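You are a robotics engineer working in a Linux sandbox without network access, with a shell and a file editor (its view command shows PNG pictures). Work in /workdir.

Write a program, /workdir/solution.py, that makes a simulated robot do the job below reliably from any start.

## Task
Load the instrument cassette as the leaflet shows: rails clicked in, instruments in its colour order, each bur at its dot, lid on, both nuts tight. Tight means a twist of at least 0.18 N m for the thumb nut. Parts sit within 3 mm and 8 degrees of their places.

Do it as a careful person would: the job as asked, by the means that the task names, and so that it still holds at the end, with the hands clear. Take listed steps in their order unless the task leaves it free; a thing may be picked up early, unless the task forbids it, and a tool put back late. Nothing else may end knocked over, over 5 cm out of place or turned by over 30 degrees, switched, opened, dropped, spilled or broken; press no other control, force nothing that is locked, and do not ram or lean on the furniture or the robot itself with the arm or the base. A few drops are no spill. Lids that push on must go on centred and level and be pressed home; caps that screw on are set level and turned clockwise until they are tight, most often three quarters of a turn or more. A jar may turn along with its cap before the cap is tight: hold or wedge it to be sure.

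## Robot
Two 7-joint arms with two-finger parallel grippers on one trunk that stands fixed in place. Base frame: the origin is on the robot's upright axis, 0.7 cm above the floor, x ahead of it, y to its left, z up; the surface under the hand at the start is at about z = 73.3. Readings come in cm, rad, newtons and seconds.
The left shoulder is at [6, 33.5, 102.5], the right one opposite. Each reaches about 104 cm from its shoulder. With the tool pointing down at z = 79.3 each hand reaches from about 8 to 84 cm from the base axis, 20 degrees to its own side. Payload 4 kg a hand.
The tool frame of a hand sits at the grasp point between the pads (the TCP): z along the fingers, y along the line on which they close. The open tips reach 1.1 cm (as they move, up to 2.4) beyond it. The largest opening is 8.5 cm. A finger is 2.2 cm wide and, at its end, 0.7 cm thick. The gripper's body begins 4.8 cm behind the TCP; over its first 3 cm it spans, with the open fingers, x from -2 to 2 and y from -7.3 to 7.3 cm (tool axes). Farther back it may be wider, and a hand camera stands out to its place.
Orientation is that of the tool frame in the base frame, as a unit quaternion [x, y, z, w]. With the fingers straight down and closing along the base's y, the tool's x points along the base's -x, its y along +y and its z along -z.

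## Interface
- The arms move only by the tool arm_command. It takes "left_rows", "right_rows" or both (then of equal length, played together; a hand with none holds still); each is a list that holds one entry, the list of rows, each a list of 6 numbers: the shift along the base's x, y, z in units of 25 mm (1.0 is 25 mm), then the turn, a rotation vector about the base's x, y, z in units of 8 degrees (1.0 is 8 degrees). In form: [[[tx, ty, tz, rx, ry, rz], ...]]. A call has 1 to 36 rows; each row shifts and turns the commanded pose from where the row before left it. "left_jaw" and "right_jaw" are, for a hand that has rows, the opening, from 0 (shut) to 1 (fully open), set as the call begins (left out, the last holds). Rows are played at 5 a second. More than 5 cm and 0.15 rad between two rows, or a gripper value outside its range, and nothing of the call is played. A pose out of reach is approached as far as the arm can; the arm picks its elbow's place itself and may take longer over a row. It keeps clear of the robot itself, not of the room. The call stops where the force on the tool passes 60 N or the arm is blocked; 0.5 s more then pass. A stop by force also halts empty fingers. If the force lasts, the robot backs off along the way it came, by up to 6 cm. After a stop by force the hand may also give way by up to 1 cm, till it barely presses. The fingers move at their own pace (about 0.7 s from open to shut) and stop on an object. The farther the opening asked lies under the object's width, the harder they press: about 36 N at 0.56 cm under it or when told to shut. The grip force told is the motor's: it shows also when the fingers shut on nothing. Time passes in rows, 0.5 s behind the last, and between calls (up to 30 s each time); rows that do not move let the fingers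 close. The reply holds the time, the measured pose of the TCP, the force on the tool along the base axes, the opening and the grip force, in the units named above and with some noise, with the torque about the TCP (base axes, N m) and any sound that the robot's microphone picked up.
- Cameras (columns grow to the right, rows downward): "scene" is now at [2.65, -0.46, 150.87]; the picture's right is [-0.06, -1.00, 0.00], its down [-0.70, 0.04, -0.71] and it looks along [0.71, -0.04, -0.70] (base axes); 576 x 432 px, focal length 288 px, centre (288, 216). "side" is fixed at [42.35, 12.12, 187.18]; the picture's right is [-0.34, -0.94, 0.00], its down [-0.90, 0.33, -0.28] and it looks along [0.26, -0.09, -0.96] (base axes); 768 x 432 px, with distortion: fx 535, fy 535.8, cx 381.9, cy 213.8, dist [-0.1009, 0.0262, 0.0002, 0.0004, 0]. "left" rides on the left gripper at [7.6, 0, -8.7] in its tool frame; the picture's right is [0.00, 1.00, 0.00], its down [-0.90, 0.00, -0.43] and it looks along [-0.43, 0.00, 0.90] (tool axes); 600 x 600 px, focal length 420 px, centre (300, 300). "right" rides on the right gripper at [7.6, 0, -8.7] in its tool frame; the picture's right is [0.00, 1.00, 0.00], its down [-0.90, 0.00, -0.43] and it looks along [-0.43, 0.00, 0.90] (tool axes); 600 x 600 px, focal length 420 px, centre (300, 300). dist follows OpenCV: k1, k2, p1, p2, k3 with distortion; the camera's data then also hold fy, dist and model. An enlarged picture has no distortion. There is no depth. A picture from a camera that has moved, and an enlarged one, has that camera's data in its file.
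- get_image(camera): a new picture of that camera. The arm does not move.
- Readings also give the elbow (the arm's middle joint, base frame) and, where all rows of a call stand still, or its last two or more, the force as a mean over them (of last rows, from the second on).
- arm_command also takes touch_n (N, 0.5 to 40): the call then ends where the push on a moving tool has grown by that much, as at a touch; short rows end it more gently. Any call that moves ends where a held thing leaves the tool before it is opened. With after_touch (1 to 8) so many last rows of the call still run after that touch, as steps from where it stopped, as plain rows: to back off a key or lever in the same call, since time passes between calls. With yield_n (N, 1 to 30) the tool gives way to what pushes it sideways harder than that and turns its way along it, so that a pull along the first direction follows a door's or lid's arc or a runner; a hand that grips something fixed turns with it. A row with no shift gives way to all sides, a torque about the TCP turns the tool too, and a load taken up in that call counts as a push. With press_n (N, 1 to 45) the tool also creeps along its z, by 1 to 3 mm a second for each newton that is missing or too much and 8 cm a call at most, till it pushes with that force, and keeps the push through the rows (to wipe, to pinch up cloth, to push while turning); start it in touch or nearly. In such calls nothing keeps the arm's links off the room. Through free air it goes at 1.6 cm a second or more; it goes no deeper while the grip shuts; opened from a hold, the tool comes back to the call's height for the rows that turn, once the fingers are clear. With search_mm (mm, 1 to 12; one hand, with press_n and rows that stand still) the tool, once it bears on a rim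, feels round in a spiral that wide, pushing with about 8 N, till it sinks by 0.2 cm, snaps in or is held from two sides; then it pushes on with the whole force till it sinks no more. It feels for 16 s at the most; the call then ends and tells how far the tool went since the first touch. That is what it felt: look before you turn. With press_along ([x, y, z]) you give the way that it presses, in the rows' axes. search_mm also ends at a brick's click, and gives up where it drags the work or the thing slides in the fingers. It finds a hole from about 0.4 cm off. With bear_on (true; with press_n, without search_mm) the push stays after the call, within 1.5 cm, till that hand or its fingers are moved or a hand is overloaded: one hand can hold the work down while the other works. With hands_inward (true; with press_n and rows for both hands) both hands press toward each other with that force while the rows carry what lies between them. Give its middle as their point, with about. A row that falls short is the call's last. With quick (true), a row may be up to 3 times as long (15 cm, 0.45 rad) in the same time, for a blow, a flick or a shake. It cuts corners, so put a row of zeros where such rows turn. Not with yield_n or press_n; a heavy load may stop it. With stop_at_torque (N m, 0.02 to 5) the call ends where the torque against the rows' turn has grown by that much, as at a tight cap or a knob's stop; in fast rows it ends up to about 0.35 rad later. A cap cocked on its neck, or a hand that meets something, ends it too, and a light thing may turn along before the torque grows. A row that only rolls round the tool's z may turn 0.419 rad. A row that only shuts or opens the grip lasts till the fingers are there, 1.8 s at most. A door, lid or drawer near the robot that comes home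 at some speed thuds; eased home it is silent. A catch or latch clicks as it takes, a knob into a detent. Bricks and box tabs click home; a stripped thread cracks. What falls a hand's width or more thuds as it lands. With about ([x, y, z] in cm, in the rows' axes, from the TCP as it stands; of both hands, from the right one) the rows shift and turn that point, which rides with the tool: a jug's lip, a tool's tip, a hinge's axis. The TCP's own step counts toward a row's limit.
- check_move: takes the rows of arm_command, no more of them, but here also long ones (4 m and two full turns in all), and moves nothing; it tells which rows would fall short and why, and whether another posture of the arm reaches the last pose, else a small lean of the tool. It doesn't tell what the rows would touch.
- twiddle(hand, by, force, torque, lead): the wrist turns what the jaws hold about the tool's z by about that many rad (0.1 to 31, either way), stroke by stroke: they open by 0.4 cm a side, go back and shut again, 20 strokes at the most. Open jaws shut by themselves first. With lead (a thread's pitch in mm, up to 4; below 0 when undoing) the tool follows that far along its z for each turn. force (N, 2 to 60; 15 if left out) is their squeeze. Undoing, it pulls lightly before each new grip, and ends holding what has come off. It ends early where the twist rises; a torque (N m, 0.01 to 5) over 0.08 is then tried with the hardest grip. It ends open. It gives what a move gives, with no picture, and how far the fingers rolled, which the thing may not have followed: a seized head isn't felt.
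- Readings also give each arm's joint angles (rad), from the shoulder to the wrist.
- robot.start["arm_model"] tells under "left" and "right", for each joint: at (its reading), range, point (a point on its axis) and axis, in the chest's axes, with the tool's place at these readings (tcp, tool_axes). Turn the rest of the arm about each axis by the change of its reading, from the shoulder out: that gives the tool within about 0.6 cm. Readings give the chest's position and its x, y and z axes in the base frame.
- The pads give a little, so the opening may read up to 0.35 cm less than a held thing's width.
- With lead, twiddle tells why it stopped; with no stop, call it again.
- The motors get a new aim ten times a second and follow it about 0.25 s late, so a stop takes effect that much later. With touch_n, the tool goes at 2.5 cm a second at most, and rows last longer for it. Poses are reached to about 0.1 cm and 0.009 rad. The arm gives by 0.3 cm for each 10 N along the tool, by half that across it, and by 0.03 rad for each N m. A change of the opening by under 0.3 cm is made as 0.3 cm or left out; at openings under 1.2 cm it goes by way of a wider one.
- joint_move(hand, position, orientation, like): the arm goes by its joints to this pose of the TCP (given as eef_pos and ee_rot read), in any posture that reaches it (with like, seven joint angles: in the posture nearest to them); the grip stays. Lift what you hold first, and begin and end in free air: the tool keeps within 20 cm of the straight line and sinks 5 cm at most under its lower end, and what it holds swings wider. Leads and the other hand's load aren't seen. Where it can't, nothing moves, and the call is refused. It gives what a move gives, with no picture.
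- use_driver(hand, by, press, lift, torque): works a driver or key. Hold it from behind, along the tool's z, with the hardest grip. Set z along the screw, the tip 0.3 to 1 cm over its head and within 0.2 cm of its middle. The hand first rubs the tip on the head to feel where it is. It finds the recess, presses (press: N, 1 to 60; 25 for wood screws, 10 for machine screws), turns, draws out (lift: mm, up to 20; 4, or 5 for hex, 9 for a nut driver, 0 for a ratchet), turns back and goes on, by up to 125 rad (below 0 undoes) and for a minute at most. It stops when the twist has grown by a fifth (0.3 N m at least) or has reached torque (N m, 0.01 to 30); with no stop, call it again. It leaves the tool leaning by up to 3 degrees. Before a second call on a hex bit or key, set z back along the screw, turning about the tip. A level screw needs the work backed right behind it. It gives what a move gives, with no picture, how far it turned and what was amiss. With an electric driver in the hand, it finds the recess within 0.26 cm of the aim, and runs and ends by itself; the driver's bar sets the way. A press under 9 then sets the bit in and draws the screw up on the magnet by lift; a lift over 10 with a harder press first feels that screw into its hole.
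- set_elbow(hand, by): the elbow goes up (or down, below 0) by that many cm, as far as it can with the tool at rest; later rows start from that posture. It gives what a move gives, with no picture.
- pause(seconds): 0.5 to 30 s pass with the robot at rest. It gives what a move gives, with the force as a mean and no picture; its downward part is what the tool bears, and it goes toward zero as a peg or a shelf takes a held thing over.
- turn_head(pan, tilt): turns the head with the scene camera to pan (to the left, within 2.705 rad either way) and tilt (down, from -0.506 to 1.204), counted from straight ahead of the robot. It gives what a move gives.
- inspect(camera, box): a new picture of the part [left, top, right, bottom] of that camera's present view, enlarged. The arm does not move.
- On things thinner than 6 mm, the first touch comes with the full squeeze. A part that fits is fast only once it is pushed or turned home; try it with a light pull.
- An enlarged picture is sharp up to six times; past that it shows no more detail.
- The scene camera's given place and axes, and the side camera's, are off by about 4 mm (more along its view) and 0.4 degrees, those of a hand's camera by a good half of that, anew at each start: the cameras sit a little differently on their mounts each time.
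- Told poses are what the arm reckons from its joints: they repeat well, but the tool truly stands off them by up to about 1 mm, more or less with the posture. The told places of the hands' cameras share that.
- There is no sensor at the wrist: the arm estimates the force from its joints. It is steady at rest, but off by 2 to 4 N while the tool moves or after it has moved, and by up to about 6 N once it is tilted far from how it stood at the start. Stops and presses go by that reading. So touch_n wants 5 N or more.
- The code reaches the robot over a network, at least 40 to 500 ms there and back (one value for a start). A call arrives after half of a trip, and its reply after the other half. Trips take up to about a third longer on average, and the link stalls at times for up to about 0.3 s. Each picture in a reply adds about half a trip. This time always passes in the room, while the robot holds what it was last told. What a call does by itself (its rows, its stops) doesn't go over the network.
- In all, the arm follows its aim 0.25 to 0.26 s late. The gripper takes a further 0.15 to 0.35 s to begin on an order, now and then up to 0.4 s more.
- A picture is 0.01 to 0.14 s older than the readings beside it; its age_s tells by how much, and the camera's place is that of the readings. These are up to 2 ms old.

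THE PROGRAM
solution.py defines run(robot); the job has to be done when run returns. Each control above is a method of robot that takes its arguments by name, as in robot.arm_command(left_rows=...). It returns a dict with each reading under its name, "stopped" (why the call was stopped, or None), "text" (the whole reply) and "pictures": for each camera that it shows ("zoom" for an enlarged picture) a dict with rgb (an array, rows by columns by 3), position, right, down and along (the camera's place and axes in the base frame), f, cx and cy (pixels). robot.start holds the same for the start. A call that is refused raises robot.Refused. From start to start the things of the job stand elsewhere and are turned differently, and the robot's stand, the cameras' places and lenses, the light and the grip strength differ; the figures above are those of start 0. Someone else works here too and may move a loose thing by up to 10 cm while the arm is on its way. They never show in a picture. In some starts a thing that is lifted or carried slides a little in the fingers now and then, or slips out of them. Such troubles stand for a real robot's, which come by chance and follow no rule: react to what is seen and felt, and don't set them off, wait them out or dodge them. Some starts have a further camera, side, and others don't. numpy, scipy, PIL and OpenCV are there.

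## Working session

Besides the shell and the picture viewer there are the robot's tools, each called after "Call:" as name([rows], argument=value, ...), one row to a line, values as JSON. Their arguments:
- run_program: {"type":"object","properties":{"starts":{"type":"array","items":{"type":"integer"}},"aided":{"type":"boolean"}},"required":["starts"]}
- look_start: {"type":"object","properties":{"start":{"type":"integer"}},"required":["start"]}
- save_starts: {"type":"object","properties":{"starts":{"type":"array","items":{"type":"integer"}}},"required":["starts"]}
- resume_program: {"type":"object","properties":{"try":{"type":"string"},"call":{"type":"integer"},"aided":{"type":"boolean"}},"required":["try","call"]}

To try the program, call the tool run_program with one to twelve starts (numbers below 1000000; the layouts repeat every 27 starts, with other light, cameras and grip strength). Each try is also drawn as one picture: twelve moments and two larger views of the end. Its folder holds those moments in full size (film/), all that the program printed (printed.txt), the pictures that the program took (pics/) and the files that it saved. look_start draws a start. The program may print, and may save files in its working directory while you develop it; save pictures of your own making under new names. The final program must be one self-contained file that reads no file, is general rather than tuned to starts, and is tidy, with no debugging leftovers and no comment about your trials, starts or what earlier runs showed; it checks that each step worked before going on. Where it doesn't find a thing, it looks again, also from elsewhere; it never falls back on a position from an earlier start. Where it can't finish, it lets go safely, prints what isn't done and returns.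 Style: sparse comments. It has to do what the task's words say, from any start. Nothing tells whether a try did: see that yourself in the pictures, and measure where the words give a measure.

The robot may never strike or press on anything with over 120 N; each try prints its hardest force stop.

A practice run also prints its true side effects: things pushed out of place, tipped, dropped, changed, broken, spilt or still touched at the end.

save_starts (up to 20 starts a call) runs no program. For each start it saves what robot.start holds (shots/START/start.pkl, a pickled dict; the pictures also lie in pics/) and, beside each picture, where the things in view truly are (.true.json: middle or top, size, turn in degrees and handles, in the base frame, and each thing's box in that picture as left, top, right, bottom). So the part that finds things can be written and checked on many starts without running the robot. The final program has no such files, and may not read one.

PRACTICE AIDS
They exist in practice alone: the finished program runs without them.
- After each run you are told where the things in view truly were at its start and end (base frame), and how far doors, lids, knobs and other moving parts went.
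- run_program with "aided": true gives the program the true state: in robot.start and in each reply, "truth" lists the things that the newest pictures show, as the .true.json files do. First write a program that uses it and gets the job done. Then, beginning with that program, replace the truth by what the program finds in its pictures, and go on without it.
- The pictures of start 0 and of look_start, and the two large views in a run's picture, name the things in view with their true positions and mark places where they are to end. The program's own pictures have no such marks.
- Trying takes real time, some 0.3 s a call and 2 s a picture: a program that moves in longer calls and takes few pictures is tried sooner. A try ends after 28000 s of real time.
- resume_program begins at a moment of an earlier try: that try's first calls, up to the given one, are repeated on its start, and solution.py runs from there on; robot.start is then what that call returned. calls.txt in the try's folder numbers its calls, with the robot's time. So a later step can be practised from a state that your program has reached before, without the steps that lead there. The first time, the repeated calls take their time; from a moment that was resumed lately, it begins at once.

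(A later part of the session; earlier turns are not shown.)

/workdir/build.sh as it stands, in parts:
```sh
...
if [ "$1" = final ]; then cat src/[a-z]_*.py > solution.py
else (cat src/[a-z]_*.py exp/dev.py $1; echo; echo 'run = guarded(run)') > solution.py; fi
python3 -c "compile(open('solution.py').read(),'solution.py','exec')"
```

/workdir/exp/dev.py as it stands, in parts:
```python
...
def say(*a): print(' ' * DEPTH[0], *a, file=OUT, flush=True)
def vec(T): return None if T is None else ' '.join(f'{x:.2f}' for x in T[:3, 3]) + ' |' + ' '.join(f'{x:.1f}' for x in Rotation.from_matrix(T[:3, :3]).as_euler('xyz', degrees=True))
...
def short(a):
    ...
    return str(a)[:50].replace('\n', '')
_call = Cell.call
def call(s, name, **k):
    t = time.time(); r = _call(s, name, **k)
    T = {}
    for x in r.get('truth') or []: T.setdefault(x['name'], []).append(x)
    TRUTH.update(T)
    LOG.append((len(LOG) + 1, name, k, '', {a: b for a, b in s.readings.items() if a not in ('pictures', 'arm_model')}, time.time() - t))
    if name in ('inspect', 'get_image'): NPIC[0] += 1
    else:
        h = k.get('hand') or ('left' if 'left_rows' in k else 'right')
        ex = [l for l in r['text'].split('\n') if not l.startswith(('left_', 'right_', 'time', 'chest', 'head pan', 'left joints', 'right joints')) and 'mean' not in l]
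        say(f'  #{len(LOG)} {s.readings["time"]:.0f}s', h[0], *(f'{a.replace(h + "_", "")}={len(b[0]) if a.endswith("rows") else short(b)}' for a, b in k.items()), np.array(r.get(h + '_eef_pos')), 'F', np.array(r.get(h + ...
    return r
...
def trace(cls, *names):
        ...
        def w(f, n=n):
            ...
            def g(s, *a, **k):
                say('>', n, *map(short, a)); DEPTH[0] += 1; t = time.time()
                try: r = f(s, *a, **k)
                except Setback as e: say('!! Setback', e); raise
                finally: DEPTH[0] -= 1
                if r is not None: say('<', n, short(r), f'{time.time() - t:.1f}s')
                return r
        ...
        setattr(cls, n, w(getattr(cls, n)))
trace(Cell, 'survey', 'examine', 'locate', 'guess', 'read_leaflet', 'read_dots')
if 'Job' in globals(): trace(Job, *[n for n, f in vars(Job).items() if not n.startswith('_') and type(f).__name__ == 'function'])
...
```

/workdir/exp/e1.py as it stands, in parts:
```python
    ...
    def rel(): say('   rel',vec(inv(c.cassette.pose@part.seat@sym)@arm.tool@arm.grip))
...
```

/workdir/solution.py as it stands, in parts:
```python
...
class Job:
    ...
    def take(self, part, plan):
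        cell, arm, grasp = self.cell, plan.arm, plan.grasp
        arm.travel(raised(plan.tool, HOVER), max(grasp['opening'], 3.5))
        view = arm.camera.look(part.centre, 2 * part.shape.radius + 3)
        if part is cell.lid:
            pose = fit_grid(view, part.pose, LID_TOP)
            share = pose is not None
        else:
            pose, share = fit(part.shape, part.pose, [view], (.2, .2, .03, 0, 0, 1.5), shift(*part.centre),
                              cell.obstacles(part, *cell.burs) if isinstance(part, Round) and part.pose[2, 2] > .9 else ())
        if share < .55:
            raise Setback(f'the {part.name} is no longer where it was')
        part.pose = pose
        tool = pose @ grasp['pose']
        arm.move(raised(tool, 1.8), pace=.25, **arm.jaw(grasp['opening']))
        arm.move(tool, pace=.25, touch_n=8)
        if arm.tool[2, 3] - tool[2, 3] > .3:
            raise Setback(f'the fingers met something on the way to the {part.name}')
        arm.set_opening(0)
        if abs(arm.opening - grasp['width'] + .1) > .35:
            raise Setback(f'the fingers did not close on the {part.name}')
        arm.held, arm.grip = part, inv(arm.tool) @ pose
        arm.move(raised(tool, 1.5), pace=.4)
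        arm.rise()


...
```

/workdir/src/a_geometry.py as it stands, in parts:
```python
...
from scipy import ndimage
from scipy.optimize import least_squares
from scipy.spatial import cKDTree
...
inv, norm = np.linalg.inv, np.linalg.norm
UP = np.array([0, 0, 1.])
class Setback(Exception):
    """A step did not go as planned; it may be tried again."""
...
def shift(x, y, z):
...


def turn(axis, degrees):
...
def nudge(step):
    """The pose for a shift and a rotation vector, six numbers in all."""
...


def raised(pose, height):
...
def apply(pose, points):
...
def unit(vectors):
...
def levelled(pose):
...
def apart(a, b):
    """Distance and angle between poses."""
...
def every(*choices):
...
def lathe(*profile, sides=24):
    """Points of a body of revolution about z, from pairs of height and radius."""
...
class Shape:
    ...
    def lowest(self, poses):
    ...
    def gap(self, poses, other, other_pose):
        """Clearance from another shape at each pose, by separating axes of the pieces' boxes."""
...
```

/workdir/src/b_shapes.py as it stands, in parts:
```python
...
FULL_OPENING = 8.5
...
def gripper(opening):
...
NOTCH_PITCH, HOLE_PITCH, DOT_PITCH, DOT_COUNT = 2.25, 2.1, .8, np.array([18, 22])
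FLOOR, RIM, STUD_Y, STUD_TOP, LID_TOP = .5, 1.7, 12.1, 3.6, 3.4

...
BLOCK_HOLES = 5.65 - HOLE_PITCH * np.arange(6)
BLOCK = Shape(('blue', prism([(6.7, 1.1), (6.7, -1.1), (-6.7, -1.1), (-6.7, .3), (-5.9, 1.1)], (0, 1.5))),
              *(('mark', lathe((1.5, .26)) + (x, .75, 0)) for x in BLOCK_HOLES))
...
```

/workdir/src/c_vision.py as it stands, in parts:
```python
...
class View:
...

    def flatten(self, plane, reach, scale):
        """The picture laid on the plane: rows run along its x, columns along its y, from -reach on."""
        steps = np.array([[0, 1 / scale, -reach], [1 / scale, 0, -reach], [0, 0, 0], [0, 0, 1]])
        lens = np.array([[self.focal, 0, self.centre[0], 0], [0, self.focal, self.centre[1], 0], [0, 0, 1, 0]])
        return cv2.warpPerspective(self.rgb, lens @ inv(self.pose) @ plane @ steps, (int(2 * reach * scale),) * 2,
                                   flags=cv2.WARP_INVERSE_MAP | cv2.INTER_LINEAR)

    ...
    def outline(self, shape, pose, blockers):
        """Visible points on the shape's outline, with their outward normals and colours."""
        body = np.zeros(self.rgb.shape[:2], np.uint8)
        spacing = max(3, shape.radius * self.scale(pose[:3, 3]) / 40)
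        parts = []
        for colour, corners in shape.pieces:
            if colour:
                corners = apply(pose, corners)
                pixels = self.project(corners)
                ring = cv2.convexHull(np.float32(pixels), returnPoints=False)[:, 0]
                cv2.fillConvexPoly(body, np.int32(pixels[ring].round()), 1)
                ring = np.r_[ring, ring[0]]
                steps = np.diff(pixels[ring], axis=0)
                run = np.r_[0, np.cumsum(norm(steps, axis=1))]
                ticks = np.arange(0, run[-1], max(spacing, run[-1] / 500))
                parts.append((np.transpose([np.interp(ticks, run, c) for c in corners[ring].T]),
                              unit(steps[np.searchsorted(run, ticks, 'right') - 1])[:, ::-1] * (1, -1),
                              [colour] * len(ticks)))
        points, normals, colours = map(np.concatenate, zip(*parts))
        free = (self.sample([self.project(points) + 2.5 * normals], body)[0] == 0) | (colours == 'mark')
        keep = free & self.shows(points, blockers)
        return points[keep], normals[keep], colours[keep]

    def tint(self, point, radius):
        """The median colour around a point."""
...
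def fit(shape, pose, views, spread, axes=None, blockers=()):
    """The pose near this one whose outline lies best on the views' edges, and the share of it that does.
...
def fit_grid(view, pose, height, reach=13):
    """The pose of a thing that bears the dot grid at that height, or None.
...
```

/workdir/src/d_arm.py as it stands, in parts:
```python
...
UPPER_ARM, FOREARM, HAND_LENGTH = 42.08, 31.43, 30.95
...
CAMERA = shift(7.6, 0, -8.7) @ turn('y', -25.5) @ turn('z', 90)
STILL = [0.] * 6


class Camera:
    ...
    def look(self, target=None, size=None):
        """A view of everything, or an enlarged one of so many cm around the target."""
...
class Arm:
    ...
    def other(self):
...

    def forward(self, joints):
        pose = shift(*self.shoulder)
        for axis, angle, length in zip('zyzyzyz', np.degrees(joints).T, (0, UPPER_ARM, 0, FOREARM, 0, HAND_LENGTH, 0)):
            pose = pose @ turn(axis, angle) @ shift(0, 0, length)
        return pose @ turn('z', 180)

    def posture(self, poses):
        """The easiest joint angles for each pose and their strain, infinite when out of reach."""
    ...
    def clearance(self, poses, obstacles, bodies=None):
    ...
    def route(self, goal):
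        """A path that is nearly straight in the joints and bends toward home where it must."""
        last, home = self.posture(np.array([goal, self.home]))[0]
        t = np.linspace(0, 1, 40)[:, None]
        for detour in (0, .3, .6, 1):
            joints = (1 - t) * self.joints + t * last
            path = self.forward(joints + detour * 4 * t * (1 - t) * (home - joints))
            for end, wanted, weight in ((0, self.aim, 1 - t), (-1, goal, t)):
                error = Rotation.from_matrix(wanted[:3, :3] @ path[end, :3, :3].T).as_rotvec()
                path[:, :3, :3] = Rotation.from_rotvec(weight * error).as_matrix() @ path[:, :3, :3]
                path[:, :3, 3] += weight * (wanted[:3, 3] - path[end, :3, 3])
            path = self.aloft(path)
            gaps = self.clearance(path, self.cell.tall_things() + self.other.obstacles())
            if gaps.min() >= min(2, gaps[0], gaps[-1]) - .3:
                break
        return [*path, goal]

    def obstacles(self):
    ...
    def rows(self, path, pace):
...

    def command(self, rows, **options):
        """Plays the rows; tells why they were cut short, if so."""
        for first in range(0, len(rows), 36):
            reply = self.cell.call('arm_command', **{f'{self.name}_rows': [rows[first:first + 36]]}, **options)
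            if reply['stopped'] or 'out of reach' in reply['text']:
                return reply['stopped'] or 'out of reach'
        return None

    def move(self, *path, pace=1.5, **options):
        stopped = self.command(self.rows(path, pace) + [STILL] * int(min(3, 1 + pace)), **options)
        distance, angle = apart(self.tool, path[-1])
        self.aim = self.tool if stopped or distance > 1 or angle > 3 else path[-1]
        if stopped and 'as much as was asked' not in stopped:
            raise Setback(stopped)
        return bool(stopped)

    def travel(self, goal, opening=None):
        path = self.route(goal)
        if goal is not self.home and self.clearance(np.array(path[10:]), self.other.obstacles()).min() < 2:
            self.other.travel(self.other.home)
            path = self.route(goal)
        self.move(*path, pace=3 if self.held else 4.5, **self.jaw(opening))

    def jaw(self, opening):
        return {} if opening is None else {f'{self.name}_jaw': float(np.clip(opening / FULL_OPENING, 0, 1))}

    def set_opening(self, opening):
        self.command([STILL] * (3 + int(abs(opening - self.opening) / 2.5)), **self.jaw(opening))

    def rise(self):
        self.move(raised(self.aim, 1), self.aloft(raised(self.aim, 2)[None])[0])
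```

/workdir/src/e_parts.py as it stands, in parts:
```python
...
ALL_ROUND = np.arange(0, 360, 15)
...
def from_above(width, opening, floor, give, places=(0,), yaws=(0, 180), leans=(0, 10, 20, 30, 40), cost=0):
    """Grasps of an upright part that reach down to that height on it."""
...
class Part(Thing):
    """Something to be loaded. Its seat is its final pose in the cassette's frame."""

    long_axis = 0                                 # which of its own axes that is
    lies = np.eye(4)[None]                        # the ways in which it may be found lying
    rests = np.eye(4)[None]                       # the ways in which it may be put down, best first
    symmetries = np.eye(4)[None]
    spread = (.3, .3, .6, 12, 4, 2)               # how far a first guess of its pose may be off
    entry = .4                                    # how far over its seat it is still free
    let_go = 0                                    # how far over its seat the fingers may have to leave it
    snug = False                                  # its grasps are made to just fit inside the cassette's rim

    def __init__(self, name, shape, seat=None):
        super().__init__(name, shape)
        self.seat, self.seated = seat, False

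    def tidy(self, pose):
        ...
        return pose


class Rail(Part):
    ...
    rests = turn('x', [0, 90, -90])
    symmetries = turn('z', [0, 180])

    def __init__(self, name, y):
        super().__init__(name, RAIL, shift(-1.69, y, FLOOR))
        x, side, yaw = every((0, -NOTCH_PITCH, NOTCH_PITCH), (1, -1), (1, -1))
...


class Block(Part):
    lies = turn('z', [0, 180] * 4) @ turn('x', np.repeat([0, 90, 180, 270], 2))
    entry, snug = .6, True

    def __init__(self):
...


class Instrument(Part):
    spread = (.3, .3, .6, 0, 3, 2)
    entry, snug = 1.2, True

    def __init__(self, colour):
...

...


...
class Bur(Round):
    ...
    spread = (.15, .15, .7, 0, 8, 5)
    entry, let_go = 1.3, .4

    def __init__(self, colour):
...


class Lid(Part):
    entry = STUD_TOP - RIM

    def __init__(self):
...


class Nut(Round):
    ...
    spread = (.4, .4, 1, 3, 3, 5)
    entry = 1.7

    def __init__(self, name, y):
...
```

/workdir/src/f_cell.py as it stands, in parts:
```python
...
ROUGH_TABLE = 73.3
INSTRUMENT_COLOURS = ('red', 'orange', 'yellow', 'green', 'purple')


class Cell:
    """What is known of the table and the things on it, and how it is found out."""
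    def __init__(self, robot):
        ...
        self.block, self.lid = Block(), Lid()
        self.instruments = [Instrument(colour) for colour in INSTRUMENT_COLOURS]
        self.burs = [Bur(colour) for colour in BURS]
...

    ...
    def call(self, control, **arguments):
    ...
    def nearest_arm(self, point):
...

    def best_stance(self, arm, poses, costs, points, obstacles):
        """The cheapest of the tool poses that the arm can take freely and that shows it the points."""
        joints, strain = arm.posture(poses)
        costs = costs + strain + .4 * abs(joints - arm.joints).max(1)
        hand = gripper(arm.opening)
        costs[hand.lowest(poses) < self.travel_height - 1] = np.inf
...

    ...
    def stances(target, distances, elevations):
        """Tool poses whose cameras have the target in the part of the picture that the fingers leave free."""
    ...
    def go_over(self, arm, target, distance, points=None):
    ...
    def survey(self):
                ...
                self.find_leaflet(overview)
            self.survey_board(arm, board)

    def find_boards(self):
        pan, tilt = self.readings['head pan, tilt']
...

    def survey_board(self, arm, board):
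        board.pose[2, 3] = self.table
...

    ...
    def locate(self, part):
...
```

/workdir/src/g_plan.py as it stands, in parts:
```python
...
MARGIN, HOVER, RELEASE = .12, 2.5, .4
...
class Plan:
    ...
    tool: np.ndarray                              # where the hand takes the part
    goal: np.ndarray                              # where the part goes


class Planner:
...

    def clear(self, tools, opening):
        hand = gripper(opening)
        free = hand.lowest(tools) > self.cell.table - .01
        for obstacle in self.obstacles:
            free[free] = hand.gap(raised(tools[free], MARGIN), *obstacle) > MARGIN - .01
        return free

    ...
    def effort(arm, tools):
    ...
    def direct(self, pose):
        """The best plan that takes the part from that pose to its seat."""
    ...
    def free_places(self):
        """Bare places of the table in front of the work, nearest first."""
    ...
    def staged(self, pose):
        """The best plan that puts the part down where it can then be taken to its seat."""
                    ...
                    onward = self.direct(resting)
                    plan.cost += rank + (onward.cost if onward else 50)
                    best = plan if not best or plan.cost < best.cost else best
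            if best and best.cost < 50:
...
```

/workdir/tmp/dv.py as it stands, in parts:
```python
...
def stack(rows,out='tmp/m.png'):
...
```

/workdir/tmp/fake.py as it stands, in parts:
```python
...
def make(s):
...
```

View /workdir/tmp/m.png

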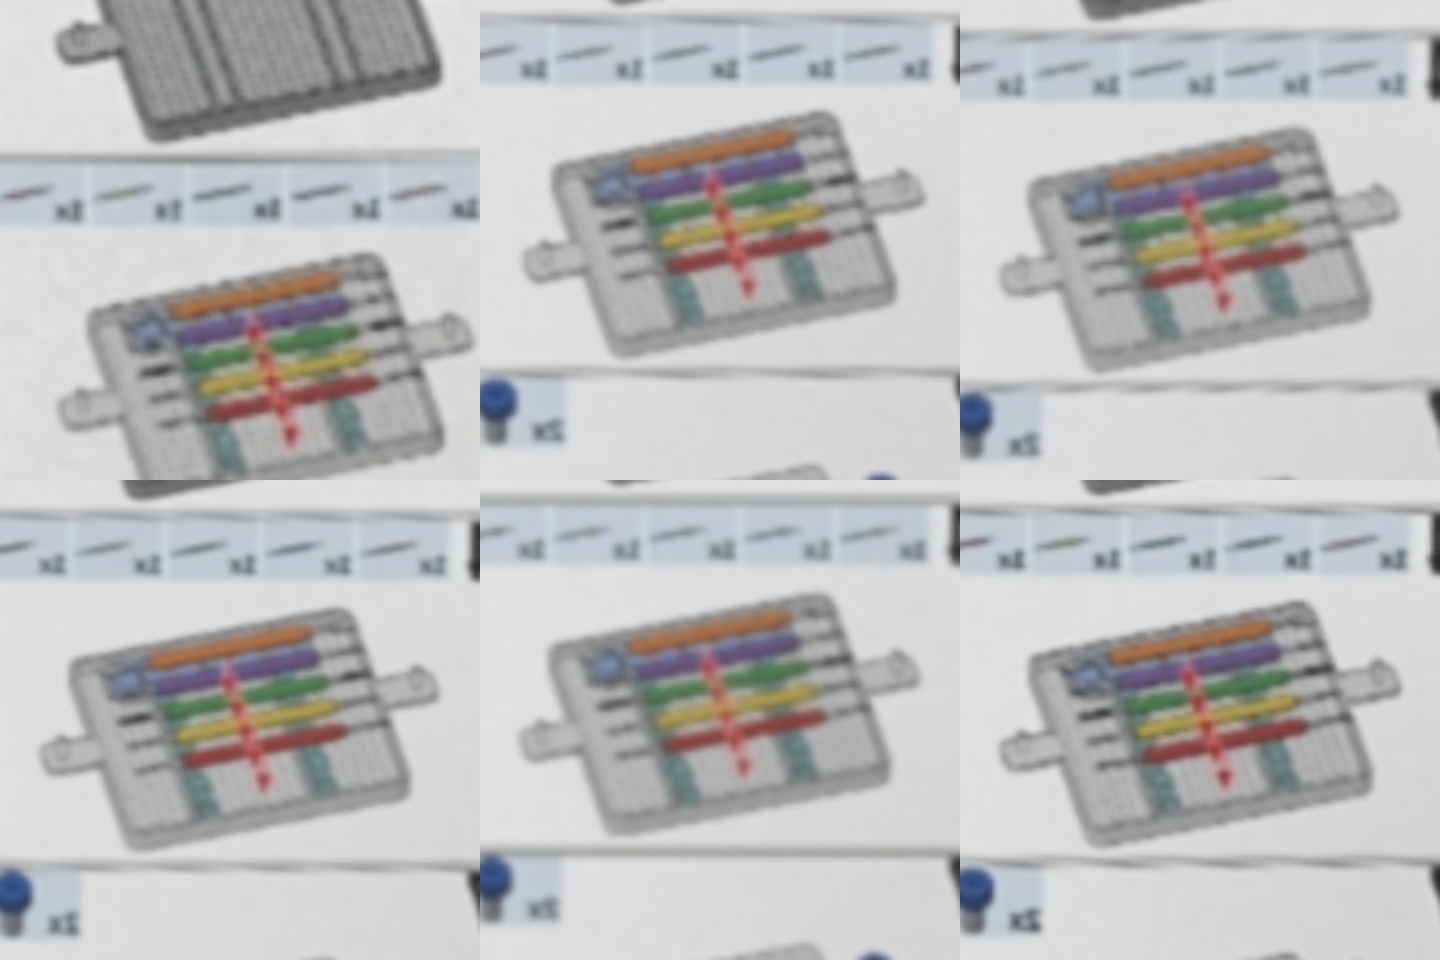

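```bash
cd /workdir && cat > tmp/ed.py <<'E'
def ed(path, *pairs):
    path='/workdir/'+path; s=open(path).read()
    for a,b in zip(pairs[::2],pairs[1::2]):
        assert s.count(a)==1,(path,s.count(a),a)
        s=s.replace(a,b)
    open(path,'w').write(s)
def cut(path,a,b,new):
    """replace from the start of a up to (not including) b; b=None -> end of file"""
    path='/workdir/'+path; s=open(path).read()
    assert s.count(a)==1,(path,s.count(a),a)
    i=s.index(a); j=len(s) if b is None else s.index(b,i+1)
    open(path,'w').write(s[:i]+new+s[j:])
E
python3 - <<'E'
import sys; sys.path.insert(0,'/workdir/tmp')
from ed import *
ed('src/c_vision.py',
"ticks = np.arange(0, run[-1], max(spacing, run[-1] / 500))","ticks = np.arange(0, .999 * run[-1], max(spacing, run[-1] / 500))",
'''    def flatten(self''','''    def moved(self, motion):
        view = copy.copy(self)
        view.pose, view.blockers = motion @ self.pose, [(shape, motion @ pose) for shape, pose in self.blockers]
        return view

    def flatten(self''')

ed('src/d_arm.py',
"STILL = [0.] * 6\n","ELBOW_ROOM = 13                                   # least distance between the two arms' centre lines\nSTILL = [0.] * 6\n",
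'''    def forward(self, joints):
        pose = shift(*self.shoulder)
        for axis, angle, length in zip('zyzyzyz', np.degrees(joints).T, (0, UPPER_ARM, 0, FOREARM, 0, HAND_LENGTH, 0)):
            pose = pose @ turn(axis, angle) @ shift(0, 0, length)
        return pose @ turn('z', 180)
''','''    def links(self, joints):
        pose = shift(*self.shoulder)
        for axis, angle, length in zip('zyzyzyz', np.degrees(joints).T, (0, UPPER_ARM, 0, FOREARM, 0, HAND_LENGTH, 0)):
            pose = pose @ turn(axis, angle) @ shift(0, 0, length)
            yield pose

    def forward(self, joints):
        return [*self.links(joints)][-1] @ turn('z', 180)

    def skeleton(self, joints):
        """Points along the arm's centre line."""
        ends = np.stack([link[..., :3, 3] for link in self.links(joints)], -2)[..., ::2, None, :]
        points = ends[..., :-1, :, :] + np.diff(ends, axis=-3) * np.linspace(.125, 1, 8)[:, None]
        return points.reshape(*joints.shape[:-1], -1, 3)

    def room(self, joints, others):
        """How near each of these postures comes to the other arm in any of its."""
        return cKDTree(self.other.skeleton(others).reshape(-1, 3)).query(self.skeleton(joints))[0].min(-1)
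''',
"        return [*path, goal]\n","        return np.array([*path, goal]), joints\n",
'''            path = self.forward(joints + detour * 4 * t * (1 - t) * (home - joints))
''','''            joints += detour * 4 * t * (1 - t) * (home - joints)
            path = self.forward(joints)
''')
cut('src/d_arm.py','    def command(self','    def jaw(self','''    def command(self, rows, **options):
        """Plays the rows and tells whether a touch ended them."""
        for first in range(0, len(rows), 36):
            reply = self.cell.call('arm_command', **{f'{self.name}_rows': [rows[first:first + 36]]}, **options)
            if reply['stopped'] or 'out of reach' in reply['text']:
                self.aim = self.tool
                if 'as much as was asked' in (reply['stopped'] or ''):
                    return True
                raise Setback(reply['stopped'] or f'the {self.name} arm does not reach there')
        return False

    def push(self, *path, pace=.2, **options):
        """Aims along the path; the arm gives where it meets something."""
        rows, self.aim = self.rows(path, pace), path[-1]
        return self.command(rows + [STILL] * int(min(3, 1 + pace)), **options)

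    def move(self, *path, pace=1.5, **options):
        """Goes through free air. What it misses by is made up for in the next move."""
        self.push(*path, pace=pace, **options)
        miss = inv(self.aim) @ self.tool
        miss = np.r_[miss[:3, 3], Rotation.from_matrix(miss[:3, :3]).as_rotvec(degrees=True)]
        self.aim = self.aim @ nudge(miss - np.clip(miss / 2, -SCATTER, SCATTER))
        if norm(miss[:3]) > 1.5 or norm(miss[3:]) > 5:
            raise Setback(f'the {self.name} arm was held up')

    def press(self, force, seconds=2):
        self.command([STILL] * int(5 * seconds), press_n=force, press_along=[0, 0, -1])
        self.aim = self.tool

    def travel(self, goal, opening=None):
        path, joints = self.route(goal)
        if goal is not self.home and (self.clearance(path[10:], self.other.obstacles()).min() < 2
                                      or self.room(joints, self.other.joints).min() < ELBOW_ROOM):
            self.other.travel(self.other.home)
            path = self.route(goal)[0]
        self.move(*path, pace=3 if self.held else 4.5, **self.jaw(opening))

''')
ed('src/d_arm.py',"STILL = [0.] * 6\n","SCATTER = np.array([.05, .05, .05, .3, .3, .3])   # how far a move ends off its aim by mere chance\nSTILL = [0.] * 6\n")

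ed('src/e_parts.py',
"""    snug = False ""","""    force = 40                                    # the push, in N, that takes it home
    snug = False """,
"    entry, let_go = 1.3, .4\n","    entry, let_go, force = 1.2, .4, 15\n",
"    entry, snug = 1.2, True\n","    entry, snug, force = 1.1, True, 25\n",
"    entry = STUD_TOP - RIM\n","    entry, force = STUD_TOP - RIM, 15\n",
"    entry = 1.7\n","    entry = 1.6\n")

ed('src/f_cell.py',
"INSTRUMENT_COLOURS = ('red', 'orange', 'yellow', 'green', 'purple')\n",
"""PRINTED_HUES = {'red': 2, 'orange': 25, 'yellow': 48, 'green': 120, 'purple': 262}
DOT_TINTS = {'grey': (.93, .94, .98), 'gold': (1.09, .91, .47), 'white': (1.27, 1.25, 1.26),
             'brown': (.74, .52, .46), 'pink': (1.2, .84, .99), 'black': (.4, .4, .41)}
""",
"for colour in INSTRUMENT_COLOURS]","for colour in PRINTED_HUES]",
'''    def best_stance(self, arm, poses, costs, points, obstacles):
        """The cheapest of the tool poses that the arm can take freely and that shows it the points."""
        joints, strain = arm.posture(poses)
        costs = costs + strain + .4 * abs(joints - arm.joints).max(1)
''','''    def best_stance(self, arm, poses, costs, points, obstacles, others=None):
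        """The cheapest tool pose that shows the arm the points and keeps it off these postures of the other."""
        joints, strain = arm.posture(poses)
        costs = costs + strain + .4 * abs(joints - arm.joints).max(1)
        if others is not None:
            costs += (np.maximum(0, ELBOW_ROOM + 10 - arm.room(joints, others)) / 3) ** 2
''',
'''            self.survey_board(arm, board)
''','''            self.survey_board(arm, board)
        self.read_leaflet()
''',
'''    def survey_board(self''','''    def read_leaflet(self):
        """Gives each instrument its notch, from the colour bars in the leaflet's fourth picture."""
        panel, scale = self.leaflet.pose @ shift(0, 13.5, 13.5) @ turn('y', 90), 16
        for arm in (*self.arms, None):
            flat = self.head.look(panel[:3, 3], 30).flatten(panel, 8, scale)
            hue, saturation, _ = cv2.split(cv2.cvtColor(flat / np.float32(np.percentile(flat, 80, (0, 1))), cv2.COLOR_RGB2HSV))
            bars = [ndimage.gaussian_filter(np.float32((abs((hue - PRINTED_HUES[part.colour] + 180) % 360 - 180) < 10)
                                                       & (saturation > .25)), (.3 * scale, 1.5 * scale))
                    for part in self.instruments]
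            places = np.array([np.unravel_index(bar.argmax(), bar.shape) for bar in bars]) / scale
            order = np.argsort(places[:, 0])
            if min(bar.max() for bar in bars) > .08 and (abs(np.diff(places[order], axis=0) - (.65, 0)) < (.4, 1.5)).all():
                self.instruments = [self.instruments[i] for i in order]
                for notch, part in zip(range(2, -3, -1), self.instruments):
                    part.seat = shift(RAIL_X + notch * NOTCH_PITCH, 0, FLOOR + 1.15) @ turn('z', 90)
                return
            if arm:
                arm.travel(arm.home)
        raise Setback('the leaflet cannot be read')

    def read_dots(self):
        """Gives each bur its hole, from the dots on the block."""
        block, arm = self.block, self.nearest_arm(self.boards[1].centre)
        dots, beside = (np.transpose(every(BLOCK_HOLES, y, 1.5)) for y in (.75, -.7))
        for distance in (24, 30, 38):
            self.go_over(arm, block.centre, distance, apply(raised(block.pose, .2), dots))
            view = arm.camera.look(block.centre, 17)
            pose = fit(BLOCK, block.pose, [view], (.2, .2, .2, .5, .5, .5))[0]
            tints = np.array([view.tint(dot, .2).ravel() / view.tint(blue, .2).ravel()[2]
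                              for dot, blue in zip(apply(pose, dots), apply(pose, beside))])
            misses = ((np.array([DOT_TINTS[part.colour] for part in self.burs])[:, None] - tints) ** 2).sum(2)
            burs, holes = linear_sum_assignment(misses)
            if np.sort(misses[burs, holes])[-2] < .12:
                for part, hole in zip(self.burs, holes):
                    part.seat = block.seat @ shift(BLOCK_HOLES[hole], 0, .3)
                return
        raise Setback('the dots on the block cannot be told apart')

    def survey_board(self''')
ed('src/a_geometry.py',"import least_squares","import least_squares, linear_sum_assignment")
ed('src/b_shapes.py',"FLOOR, RIM, STUD_Y, STUD_TOP, LID_TOP = .5, 1.7, 12.1, 3.6, 3.4","FLOOR, RIM, RAIL_X, STUD_Y, STUD_TOP, LID_TOP = .5, 1.7, -1.69, 12.1, 3.6, 3.4")
ed('src/e_parts.py',"shift(-1.69, y, FLOOR)","shift(RAIL_X, y, FLOOR)")
open('/workdir/src/f_cell.py','a').write('''
    def base_of(self, part):
        """The thing against which the part's place is measured."""
        return self.block if part in self.burs else self.lid if part in self.nuts else self.cassette

    def move_work(self, pose):
        """The cassette is now at that pose, with all that is in it."""
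        motion = levelled(pose) @ inv(self.cassette.pose)
        for thing in [self.cassette, *(part for part in self.parts if part.seated)]:
            thing.pose = motion @ thing.pose

    def register(self, arm, base):
        """The motion that takes the base from where the arm's camera shows it to where it is believed to be."""
        if base is self.block:
            held = [body for arm in self.arms for body in arm.obstacles()[1:]]
            seen, share = fit(BLOCK, base.pose, [arm.camera.look(base.centre, 18)], (.2, .2, .15, .3, .3, .5),
                              blockers=self.obstacles(base) + held)
            seen = seen if share > .55 else None
        else:
            seen = fit_grid(arm.camera.look(base.centre, 25), base.pose, LID_TOP if base is self.lid else FLOOR)
        if seen is None:
            raise Setback(f'the {base.name} is not in sight')
        return base.pose @ inv(seen)

    def post_watcher(self, holder, tools, part, pose):
        """Sets the other hand's camera on the part, as the holder will have it at the last of these tool poses."""
        watcher = holder.other
        points = apply(pose, np.transpose(every(0, 0, (.1, .6, 1.2, 1.8))) if isinstance(part, Round) else part.shape.points)
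        target = points.mean(0)
        poses, costs = self.stances(target, (30, 38), (45, 35, 55))
        poses, costs = np.concatenate([[watcher.aim], poses]), np.r_[-.5, costs]
        rays = (poses @ CAMERA)[:, :3, 3] - target
        costs += 4 * (1 - norm(np.cross(unit(rays), unit((tools[-1] @ CAMERA)[:3, 3] - target)), axis=1))
        costs[(norm(rays, axis=1) > 44) | (abs(unit(rays)[:, 2] - .68) > .2)] = np.inf
        stance = self.best_stance(watcher, poses, costs, points, [*self.obstacles(part), (gripper(2), tools[-1])],
                                  np.linspace(*holder.posture(tools)[0], 5))
        if (stance != watcher.aim).any():
            watcher.travel(stance, FULL_OPENING)
''')

ed('src/g_plan.py',
'''    def clear(self, tools, opening):
        hand = gripper(opening)
        free = hand.lowest(tools) > self.cell.table - .01
        for obstacle in self.obstacles:
            free[free] = hand.gap(raised(tools[free], MARGIN), *obstacle) > MARGIN - .01
''','''    def clear(self, tools, opening, margin=MARGIN):
        hand, tools = gripper(opening), raised(tools, MARGIN + .01)
        free = hand.lowest(tools) > self.cell.table + margin
        for obstacle in self.obstacles:
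            free[free] = hand.gap(tools[free], *obstacle) > margin
''',
"""    goal: np.ndarray                              # where the part goes
""","""    goal: np.ndarray                              # where the part goes
    final: bool = True                            # whether that is its seat
""",
"""                    plan.cost += rank + (onward.cost if onward else 50)
""","""                    plan.cost, plan.final = plan.cost + rank + 2 + (onward.cost if onward else 50), False
""")
open('/workdir/src/g_plan.py','a').write('''
    def best(self):
        plans = [self.direct(self.part.pose)]
        if not plans[0] or plans[0].cost > 4:
            plans.append(self.staged(self.part.pose))
        if not any(plans):
            raise Setback(f'there is no way to grip the {self.part.name}')
        return min(filter(None, plans), key=lambda plan: plan.cost)
''')
E
cat > src/h_job.py <<'E'


# ---------------------------------------------------------------- the job

ATTEMPTS = 7


class Job:
    def __init__(self, robot):
        self.cell = Cell(robot)
        self.troubles = (Setback, robot.Refused)

    def take(self, part, plan):
        cell, arm, grasp = self.cell, plan.arm, plan.grasp
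        arm.travel(raised(plan.tool, HOVER), max(grasp['opening'], 3.5))
        view = arm.camera.look(part.centre, 2 * part.shape.radius + 3)
        if part is cell.lid:
            pose = fit_grid(view, part.pose, LID_TOP)
            share = pose is not None
        else:
            pose, share = fit(part.shape, part.pose, [view], (.2, .2, .03, 0, 0, 1.5), shift(*part.centre),
                              cell.obstacles(part, *cell.burs) if isinstance(part, Round) and part.pose[2, 2] > .9 else ())
        if share < .55:
            raise Setback(f'the {part.name} is no longer where it was')
        part.pose = pose
        tool = pose @ grasp['pose']
        arm.move(raised(tool, 1.5), pace=.3, **arm.jaw(grasp['opening']))
        arm.push(raised(tool, -.1), pace=.3, touch_n=8)
        if arm.tool[2, 3] - tool[2, 3] > .3:
            raise Setback(f'the fingers met something on the way to the {part.name}')
        arm.set_opening(0)
        if abs(arm.opening - grasp['width'] + .1) > .35:
            raise Setback(f'the fingers did not close on the {part.name}')
        arm.held, arm.grip = part, inv(arm.tool) @ pose
        arm.move(raised(tool, 1.5), pace=.4)

    def put_down(self, arm, goal):
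        tool = goal @ inv(arm.grip)
        arm.travel(raised(tool, 1.5))
        arm.push(raised(tool, -.25), pace=.3, touch_n=8)
        self.let_go(arm)

    @staticmethod
    def let_go(arm):
        arm.held.pose, arm.held = arm.tool @ arm.grip, None
        arm.set_opening(arm.opening + RELEASE)
        arm.move(raised(arm.aim, 2), pace=.5)
        arm.rise()

    def views_of(self, part, pose, arm):
        """Views of the part by both hands, brought into line by the thing that it goes on."""
        cell, base = self.cell, self.cell.base_of(part)
        views = []
        for eye in (arm, arm.other):
            try:
                motion = cell.register(eye, base)
            except Setback:
                continue
            if eye is arm and apart(motion @ base.pose, base.pose)[0] < .6:
                before = base.pose
                cell.move_work(inv(motion) @ cell.cassette.pose)
                motion = base.pose @ inv(before) @ motion
            distance, angle = apart(motion @ base.pose, base.pose)
            if distance > .7 or angle > 3:
                raise Setback('the cassette has moved')
            views.append(eye.camera.look(apply(pose, [part.shape.middle])[0], 2 * part.shape.radius + 3).moved(motion))
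        if not views:
            raise Setback(f'the {base.name} is not in sight')
        return views

    def measure_grip(self, arm, motion):
        """Finds how the part sits in the fingers."""
        cell, part = self.cell, arm.held
        pose = arm.tool @ arm.grip
        if part is cell.lid:
            pose = fit_grid(arm.other.camera.look(pose[:3, 3] + LID_TOP * UP, 26).moved(motion), pose, LID_TOP)
        else:
            views, blockers = self.views_of(part, pose, arm), cell.obstacles()
            fits = [fit(part.shape, pose, views, (.2, .1, .2, 1.5, 4, 1.5), arm.tool @ shift(0, 0, 2), blockers)]
            if fits[0][1] < .85:
                fits += [fit(part.shape, pose, views, (.5, .15, .5, 3, 15, 3), arm.tool @ shift(0, 0, 2), blockers)
                         for _ in range(2)]
            pose, share = max(fits, key=lambda result: result[1])
            pose = pose if share > .5 else None
        if pose is None:
            raise Setback(f'the {part.name} cannot be made out in the fingers')
        arm.grip = inv(arm.tool) @ pose

    def insert(self, part, plan):
        cell, arm = self.cell, plan.arm
        seat = inv(cell.cassette.pose) @ raised(plan.goal, -part.let_go)

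        def tool_at(height):
            return raised(cell.cassette.pose @ seat, height) @ inv(arm.grip)

        def height():
            return arm.tool[2, 3] - tool_at(0)[2, 3]

        motion = cell.register(arm.other, cell.base_of(part))
        arm.travel(tool_at(part.entry + 1))
        for _ in range(3):
            self.measure_grip(arm, motion)
            if not Planner(cell, part).clear(tool_at(part.let_go)[None], arm.opening, -.1)[0]:
                raise Setback(f'the {part.name} has slid in the fingers')
            arm.move(tool_at(part.entry + .6), pace=.3)
            arm.move(tool_at(part.entry + .25), pace=.2)
            inside = max(part.entry - .5, -.1)
            arm.push(tool_at(inside), pace=.12)
            for radius in (.12, .25):
                if height() > max(inside, 0) + .27:
                    arm.push(*shift(*lathe((-.05, radius), sides=8).T) @ arm.aim, arm.aim, pace=.1)
            if height() < max(inside, 0) + .27:
                break
            arm.move(tool_at(part.entry + 1), pace=.4)
        else:
            raise Setback(f'the {part.name} does not go into its seat')
        arm.push(tool_at(part.let_go or -.2), pace=.15)
        if isinstance(part, Nut):
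            self.tighten(arm)
        elif not part.let_go:
            arm.press(part.force)
        self.let_go(arm)

    def tighten(self, arm):
        for _ in range(4):
            reply = self.cell.call('twiddle', hand=arm.name, by=20, lead=1., torque=.25, force=25)
            if 'tight' in reply['text'] or 'twist' in reply['text']:
                break
        arm.aim = arm.tool

    def push_home(self, part, arm):
        """Presses on the part's top with shut fingers."""
        top = part.shape.points[:, 2].max()
        for x in part.press_at:
            table = from_above(0, 0, top, 0, places=(x,), yaws=ALL_ROUND if isinstance(part, Round) else (0, 180))
            tools = part.pose @ table['pose']
            costs = table['cost'] + Planner.effort(arm, tools) + apart(tools, arm.aim)[1] / 200
            tool = tools[np.argmin(costs + 5 * ~Planner(self.cell, part).clear(raised(tools, -part.let_go), 0))]
            arm.travel(raised(tool, 1), 0)
            arm.push(raised(tool, -.2), pace=.3)
            arm.press(part.force)
            arm.rise()

    def check(self, part, arm):
        """Measures the part against its seat; tells how far its highest end still stands above it."""
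        cell = self.cell
        if part is cell.lid:
            return 0
        views = self.views_of(part, cell.cassette.pose @ part.seat, arm)
        seat = cell.cassette.pose @ part.seat
        pose, share = fit(part.shape, raised(seat, .1), views, (.1, .1, .25, 1.5, 1.5, .5), blockers=cell.obstacles(part))
        offset = inv(seat) @ pose
        if share < .5 or norm(offset[:2, 3]) > .3 or apart(pose, seat)[1] > 6:
            raise Setback(f'the {part.name} is not in its seat')
        part.pose = pose
        return offset[2, 3] + abs(offset[2, 0]) * part.shape.halves[0, 0]

    def load(self, part):
        cell = self.cell
        if part.seat is None:
            cell.read_dots()
        cell.locate(part)
        plan = Planner(cell, part).best()
        if not plan.final:
            self.take(part, plan)
            self.put_down(plan.arm, plan.goal)
            return
        hover = raised(plan.goal, part.entry + 1 - part.let_go)
        cell.post_watcher(plan.arm, np.array([plan.tool, hover @ plan.grasp['pose']]), part, hover)
        self.take(part, plan)
        self.insert(part, plan)
        for _ in range(2):
            if self.check(part, plan.arm) < .13 or isinstance(part, Nut):
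                break
            self.push_home(part, plan.arm)
        part.seated = True

    def set_aside(self, arm):
        """Lays what the hand holds on a bare place, the way it lay before."""
        part = arm.held
        planner = Planner(self.cell, part)
        lying = turn('z', ALL_ROUND) @ shift(*-part.centre) @ part.pose
        lying = raised(lying, -np.minimum(part.shape.lowest(lying), gripper(arm.opening).lowest(lying @ inv(arm.grip))))
        goals = np.concatenate([place @ lying for place in planner.free_places()])
        tools = goals @ inv(arm.grip)
        self.put_down(arm, goals[np.argmin(planner.effort(arm, tools) + np.dot((.02, .005), apart(tools, arm.aim)))])

    def free_hands(self):
        for arm in self.cell.arms:
            if arm.held and arm.opening < .15:
                fallen = arm.tool @ arm.grip
                arm.held.pose, arm.held = raised(fallen, self.cell.table + .5 - arm.held.shape.lowest(fallen)), None
            if arm.held:
                self.set_aside(arm)
            elif gripper(arm.opening).lowest(arm.tool) < self.cell.travel_height - 2:
                arm.set_opening(arm.opening + RELEASE)
                arm.rise()

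    def work(self):
        cell = self.cell
        cell.survey()
        for part in cell.parts:
            for _ in range(ATTEMPTS):
                try:
                    self.free_hands()
                    self.load(part)
                except self.troubles as trouble:
                    print(f'{part.name}: {trouble}')
                if part.seated:
                    break


def run(robot):
    Job(robot).work()
E
python3 - <<'E'
import sys; sys.path.insert(0,'/workdir/tmp')
from ed import *
ed('src/e_parts.py',
"""    snug = False ""","""    press_at = (0,)                               # where along its length it is pushed
    snug = False """,
"    symmetries = turn('z', [0, 180])\n","    symmetries = turn('z', [0, 180])\n    press_at = (-3.4, 3.4)\n",
"    entry, snug = .6, True\n","    entry, snug, press_at = .5, True, (-3.5, 3.5)\n")
ed('src/h_job.py','ATTEMPTS = 7','ATTEMPTS = 3')
ed('exp/dev.py',"trace(Cell, 'survey', 'examine', 'locate', 'guess', 'read_leaflet', 'read_dots')",
'''NAMES={'grey bur':'tapered bur','gold bur':'diamond bur','white bur':'ceramic bur','brown bur':'coarse sanding bur','pink bur':'fine sanding bur','black bur':'polishing bur','lid':'cassette lid','bur block':'bur block','red instrument':'blunt probe','yellow instrument':'small curette','green instrument':'groove file','purple instrument':'edge lifter','orange instrument':'packing spatula'}
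trace(Cell, 'survey', 'examine', 'read_leaflet', 'read_dots', 'post_watcher')
trace(Planner, 'best')''',
"r.get(h + '_grip_force'), *ex)","r.get(h + '_grip_force'), rel(s, h), *ex)",
"_call = Cell.call",'''def rel(c, h):
    a = c.arms[h == 'right']
    if a.held is None or a.held.seat is None: return ''
    X = inv(c.cassette.pose @ a.held.seat) @ a.tool @ a.grip
    return 'rel ' + vec(X) if norm(X[:3, 3]) < 5 else ''
_call = Cell.call''',
"say('>', n, *map(short, a))","say('>', n, *(short(x) for x in a if hasattr(x, 'name')))")
E
./build.sh && cat > tmp/mock.py <<'E'
# runs the first steps against stored pictures only to catch plain errors
import os,sys;os.chdir('/workdir/tmp');sys.path.insert(0,'.')
__name__='x';exec(open('fake.py').read())
for s in (0,1,2,15):
  c=make(s)
  for a in c.arms:
    def tr(goal,opening=None,a=a):
        a.aim=goal;c.readings[a.name+'_joint angles']=a.posture(goal[None])[0][0]*a.signs;c.readings[a.name+'_eef_pos']=goal[:3,3];c.readings[a.name+'_ee_rot']=Rotation.from_matrix(goal[:3,:3]).as_quat();print('   ',a.name,vec(goal@CAMERA),end='')
    a.travel=tr;tr(a.home)
  for p in c.parts:
    d=Planner(c,p).direct(p.pose)
    if d:
        h=raised(d.goal,p.entry+1-p.let_go);T=np.array([d.tool,h@d.grasp['pose']]);t=time.time()
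        print('\n',s,p.name,end='');c.post_watcher(d.arm,T,p,h);print(' room',d.arm.room(d.arm.posture(T)[0],d.arm.other.joints).round(),round(time.time()-t,1),end='');d.arm.route(T[1])
    p.pose=c.cassette.pose@p.seat
E
python3 tmp/mock.py | cut -c1-120 | head -36
```

```text
    left 44.88 51.21 109.16 |154.5 -0.0 -65.0    right 44.88 -51.21 109.16 |154.5 0.0 -115.0
 0 right rail    right 34.64 6.77 98.22 |168.0 -55.0 -15.0 room [35. 23.] 0.2
 0 left rail room [35. 26.] 0.0
 0 bur block    left 40.89 1.50 98.55 |-137.0 -0.0 -90.0 room [36. 26.] 0.3
 0 red instrument    left 34.02 3.37 103.92 |-147.0 0.0 -90.0 room [35. 23.] 0.0
 0 orange instrument    left 42.91 1.96 103.92 |-147.0 0.0 -90.0 room [32. 23.] 0.0
 0 yellow instrument    left 36.24 3.02 103.92 |-147.0 0.0 -90.0 room [35. 23.] 0.0
 0 green instrument room [32. 25.] 0.0
 0 purple instrument room [34. 25.] 0.0
 0 grey bur    left 73.55 27.89 98.44 |-147.0 0.0 -180.0 room [36. 21.] 0.0
 0 gold bur room [69. 23.] 0.0
 0 white bur room [63. 24.] 0.0
 0 brown bur room [52. 25.] 0.0
 0 pink bur room [44. 27.] 0.0
 0 black bur    left 71.91 17.52 98.44 |-147.0 0.0 -180.0 room [45. 21.] 0.0
 0 lid room [35. 24.] 0.0
 0 left nut    right 37.77 14.35 100.62 |168.0 -55.0 0.0 room [27. 23.] 0.0    left 44.89 51.20 109.18 |154.5 -0.0 -65.0
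 1 right rail    right 30.31 -2.02 98.22 |168.0 55.0 -165.0 room [28. 22.] 0.1
 1 left rail room [28. 23.] 0.0
 1 bur block    left 66.20 42.39 98.55 |113.0 0.0 0.0 room [66. 26.] 0.1
 1 red instrument    left 29.19 2.06 103.92 |-151.1 20.7 -97.2 room [34. 23.] 0.0
 1 orange instrument    left 37.99 3.93 103.92 |-151.1 20.7 -97.2 room [34. 23.] 0.0
 1 yellow instrument    left 31.39 2.53 103.92 |-151.1 20.7 -97.2 room [35. 23.] 0.0
 1 green instrument room [32. 24.] 0.0
 1 purple instrument room [35. 23.] 0.0
 1 grey bur    right 76.68 -2.23 108.35 |148.7 29.8 -95.2 room [20. 25.] 0.0
 1 gold bur    left 52.78 37.86 104.10 |127.1 20.7 52.2 room [64. 23.] 0.0
 1 brown bur room [54. 24.] 0.0
 1 pink bur room [47. 26.] 0.0
 1 black bur    left 54.53 29.64 104.10 |141.4 37.8 80.8 room [51. 21.] 0.1
 1 lid    right 30.07 10.30 101.73 |132.5 -45.2 45.2 room [33. 22.] 0.1
 1 left nut room [32. 25.] 0.0
 1 right nut    right 70.67 -27.49 105.70 |-151.1 20.7 -7.2 room [57. 23.] 0.0    left 44.91 51.22 109.17 |154.5 -0.0 -6
 2 right rail    left 52.35 25.41 103.59 |-151.1 20.7 157.8 room [14. 29.] 0.0
 2 left rail    right 20.94 6.54 98.52 |132.5 -45.2 45.2 room [36. 22.] 0.1
 2 bur block    left 28.93 10.73 98.85 |132.5 -45.2 30.2 room [38. 22.] 0.1
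```

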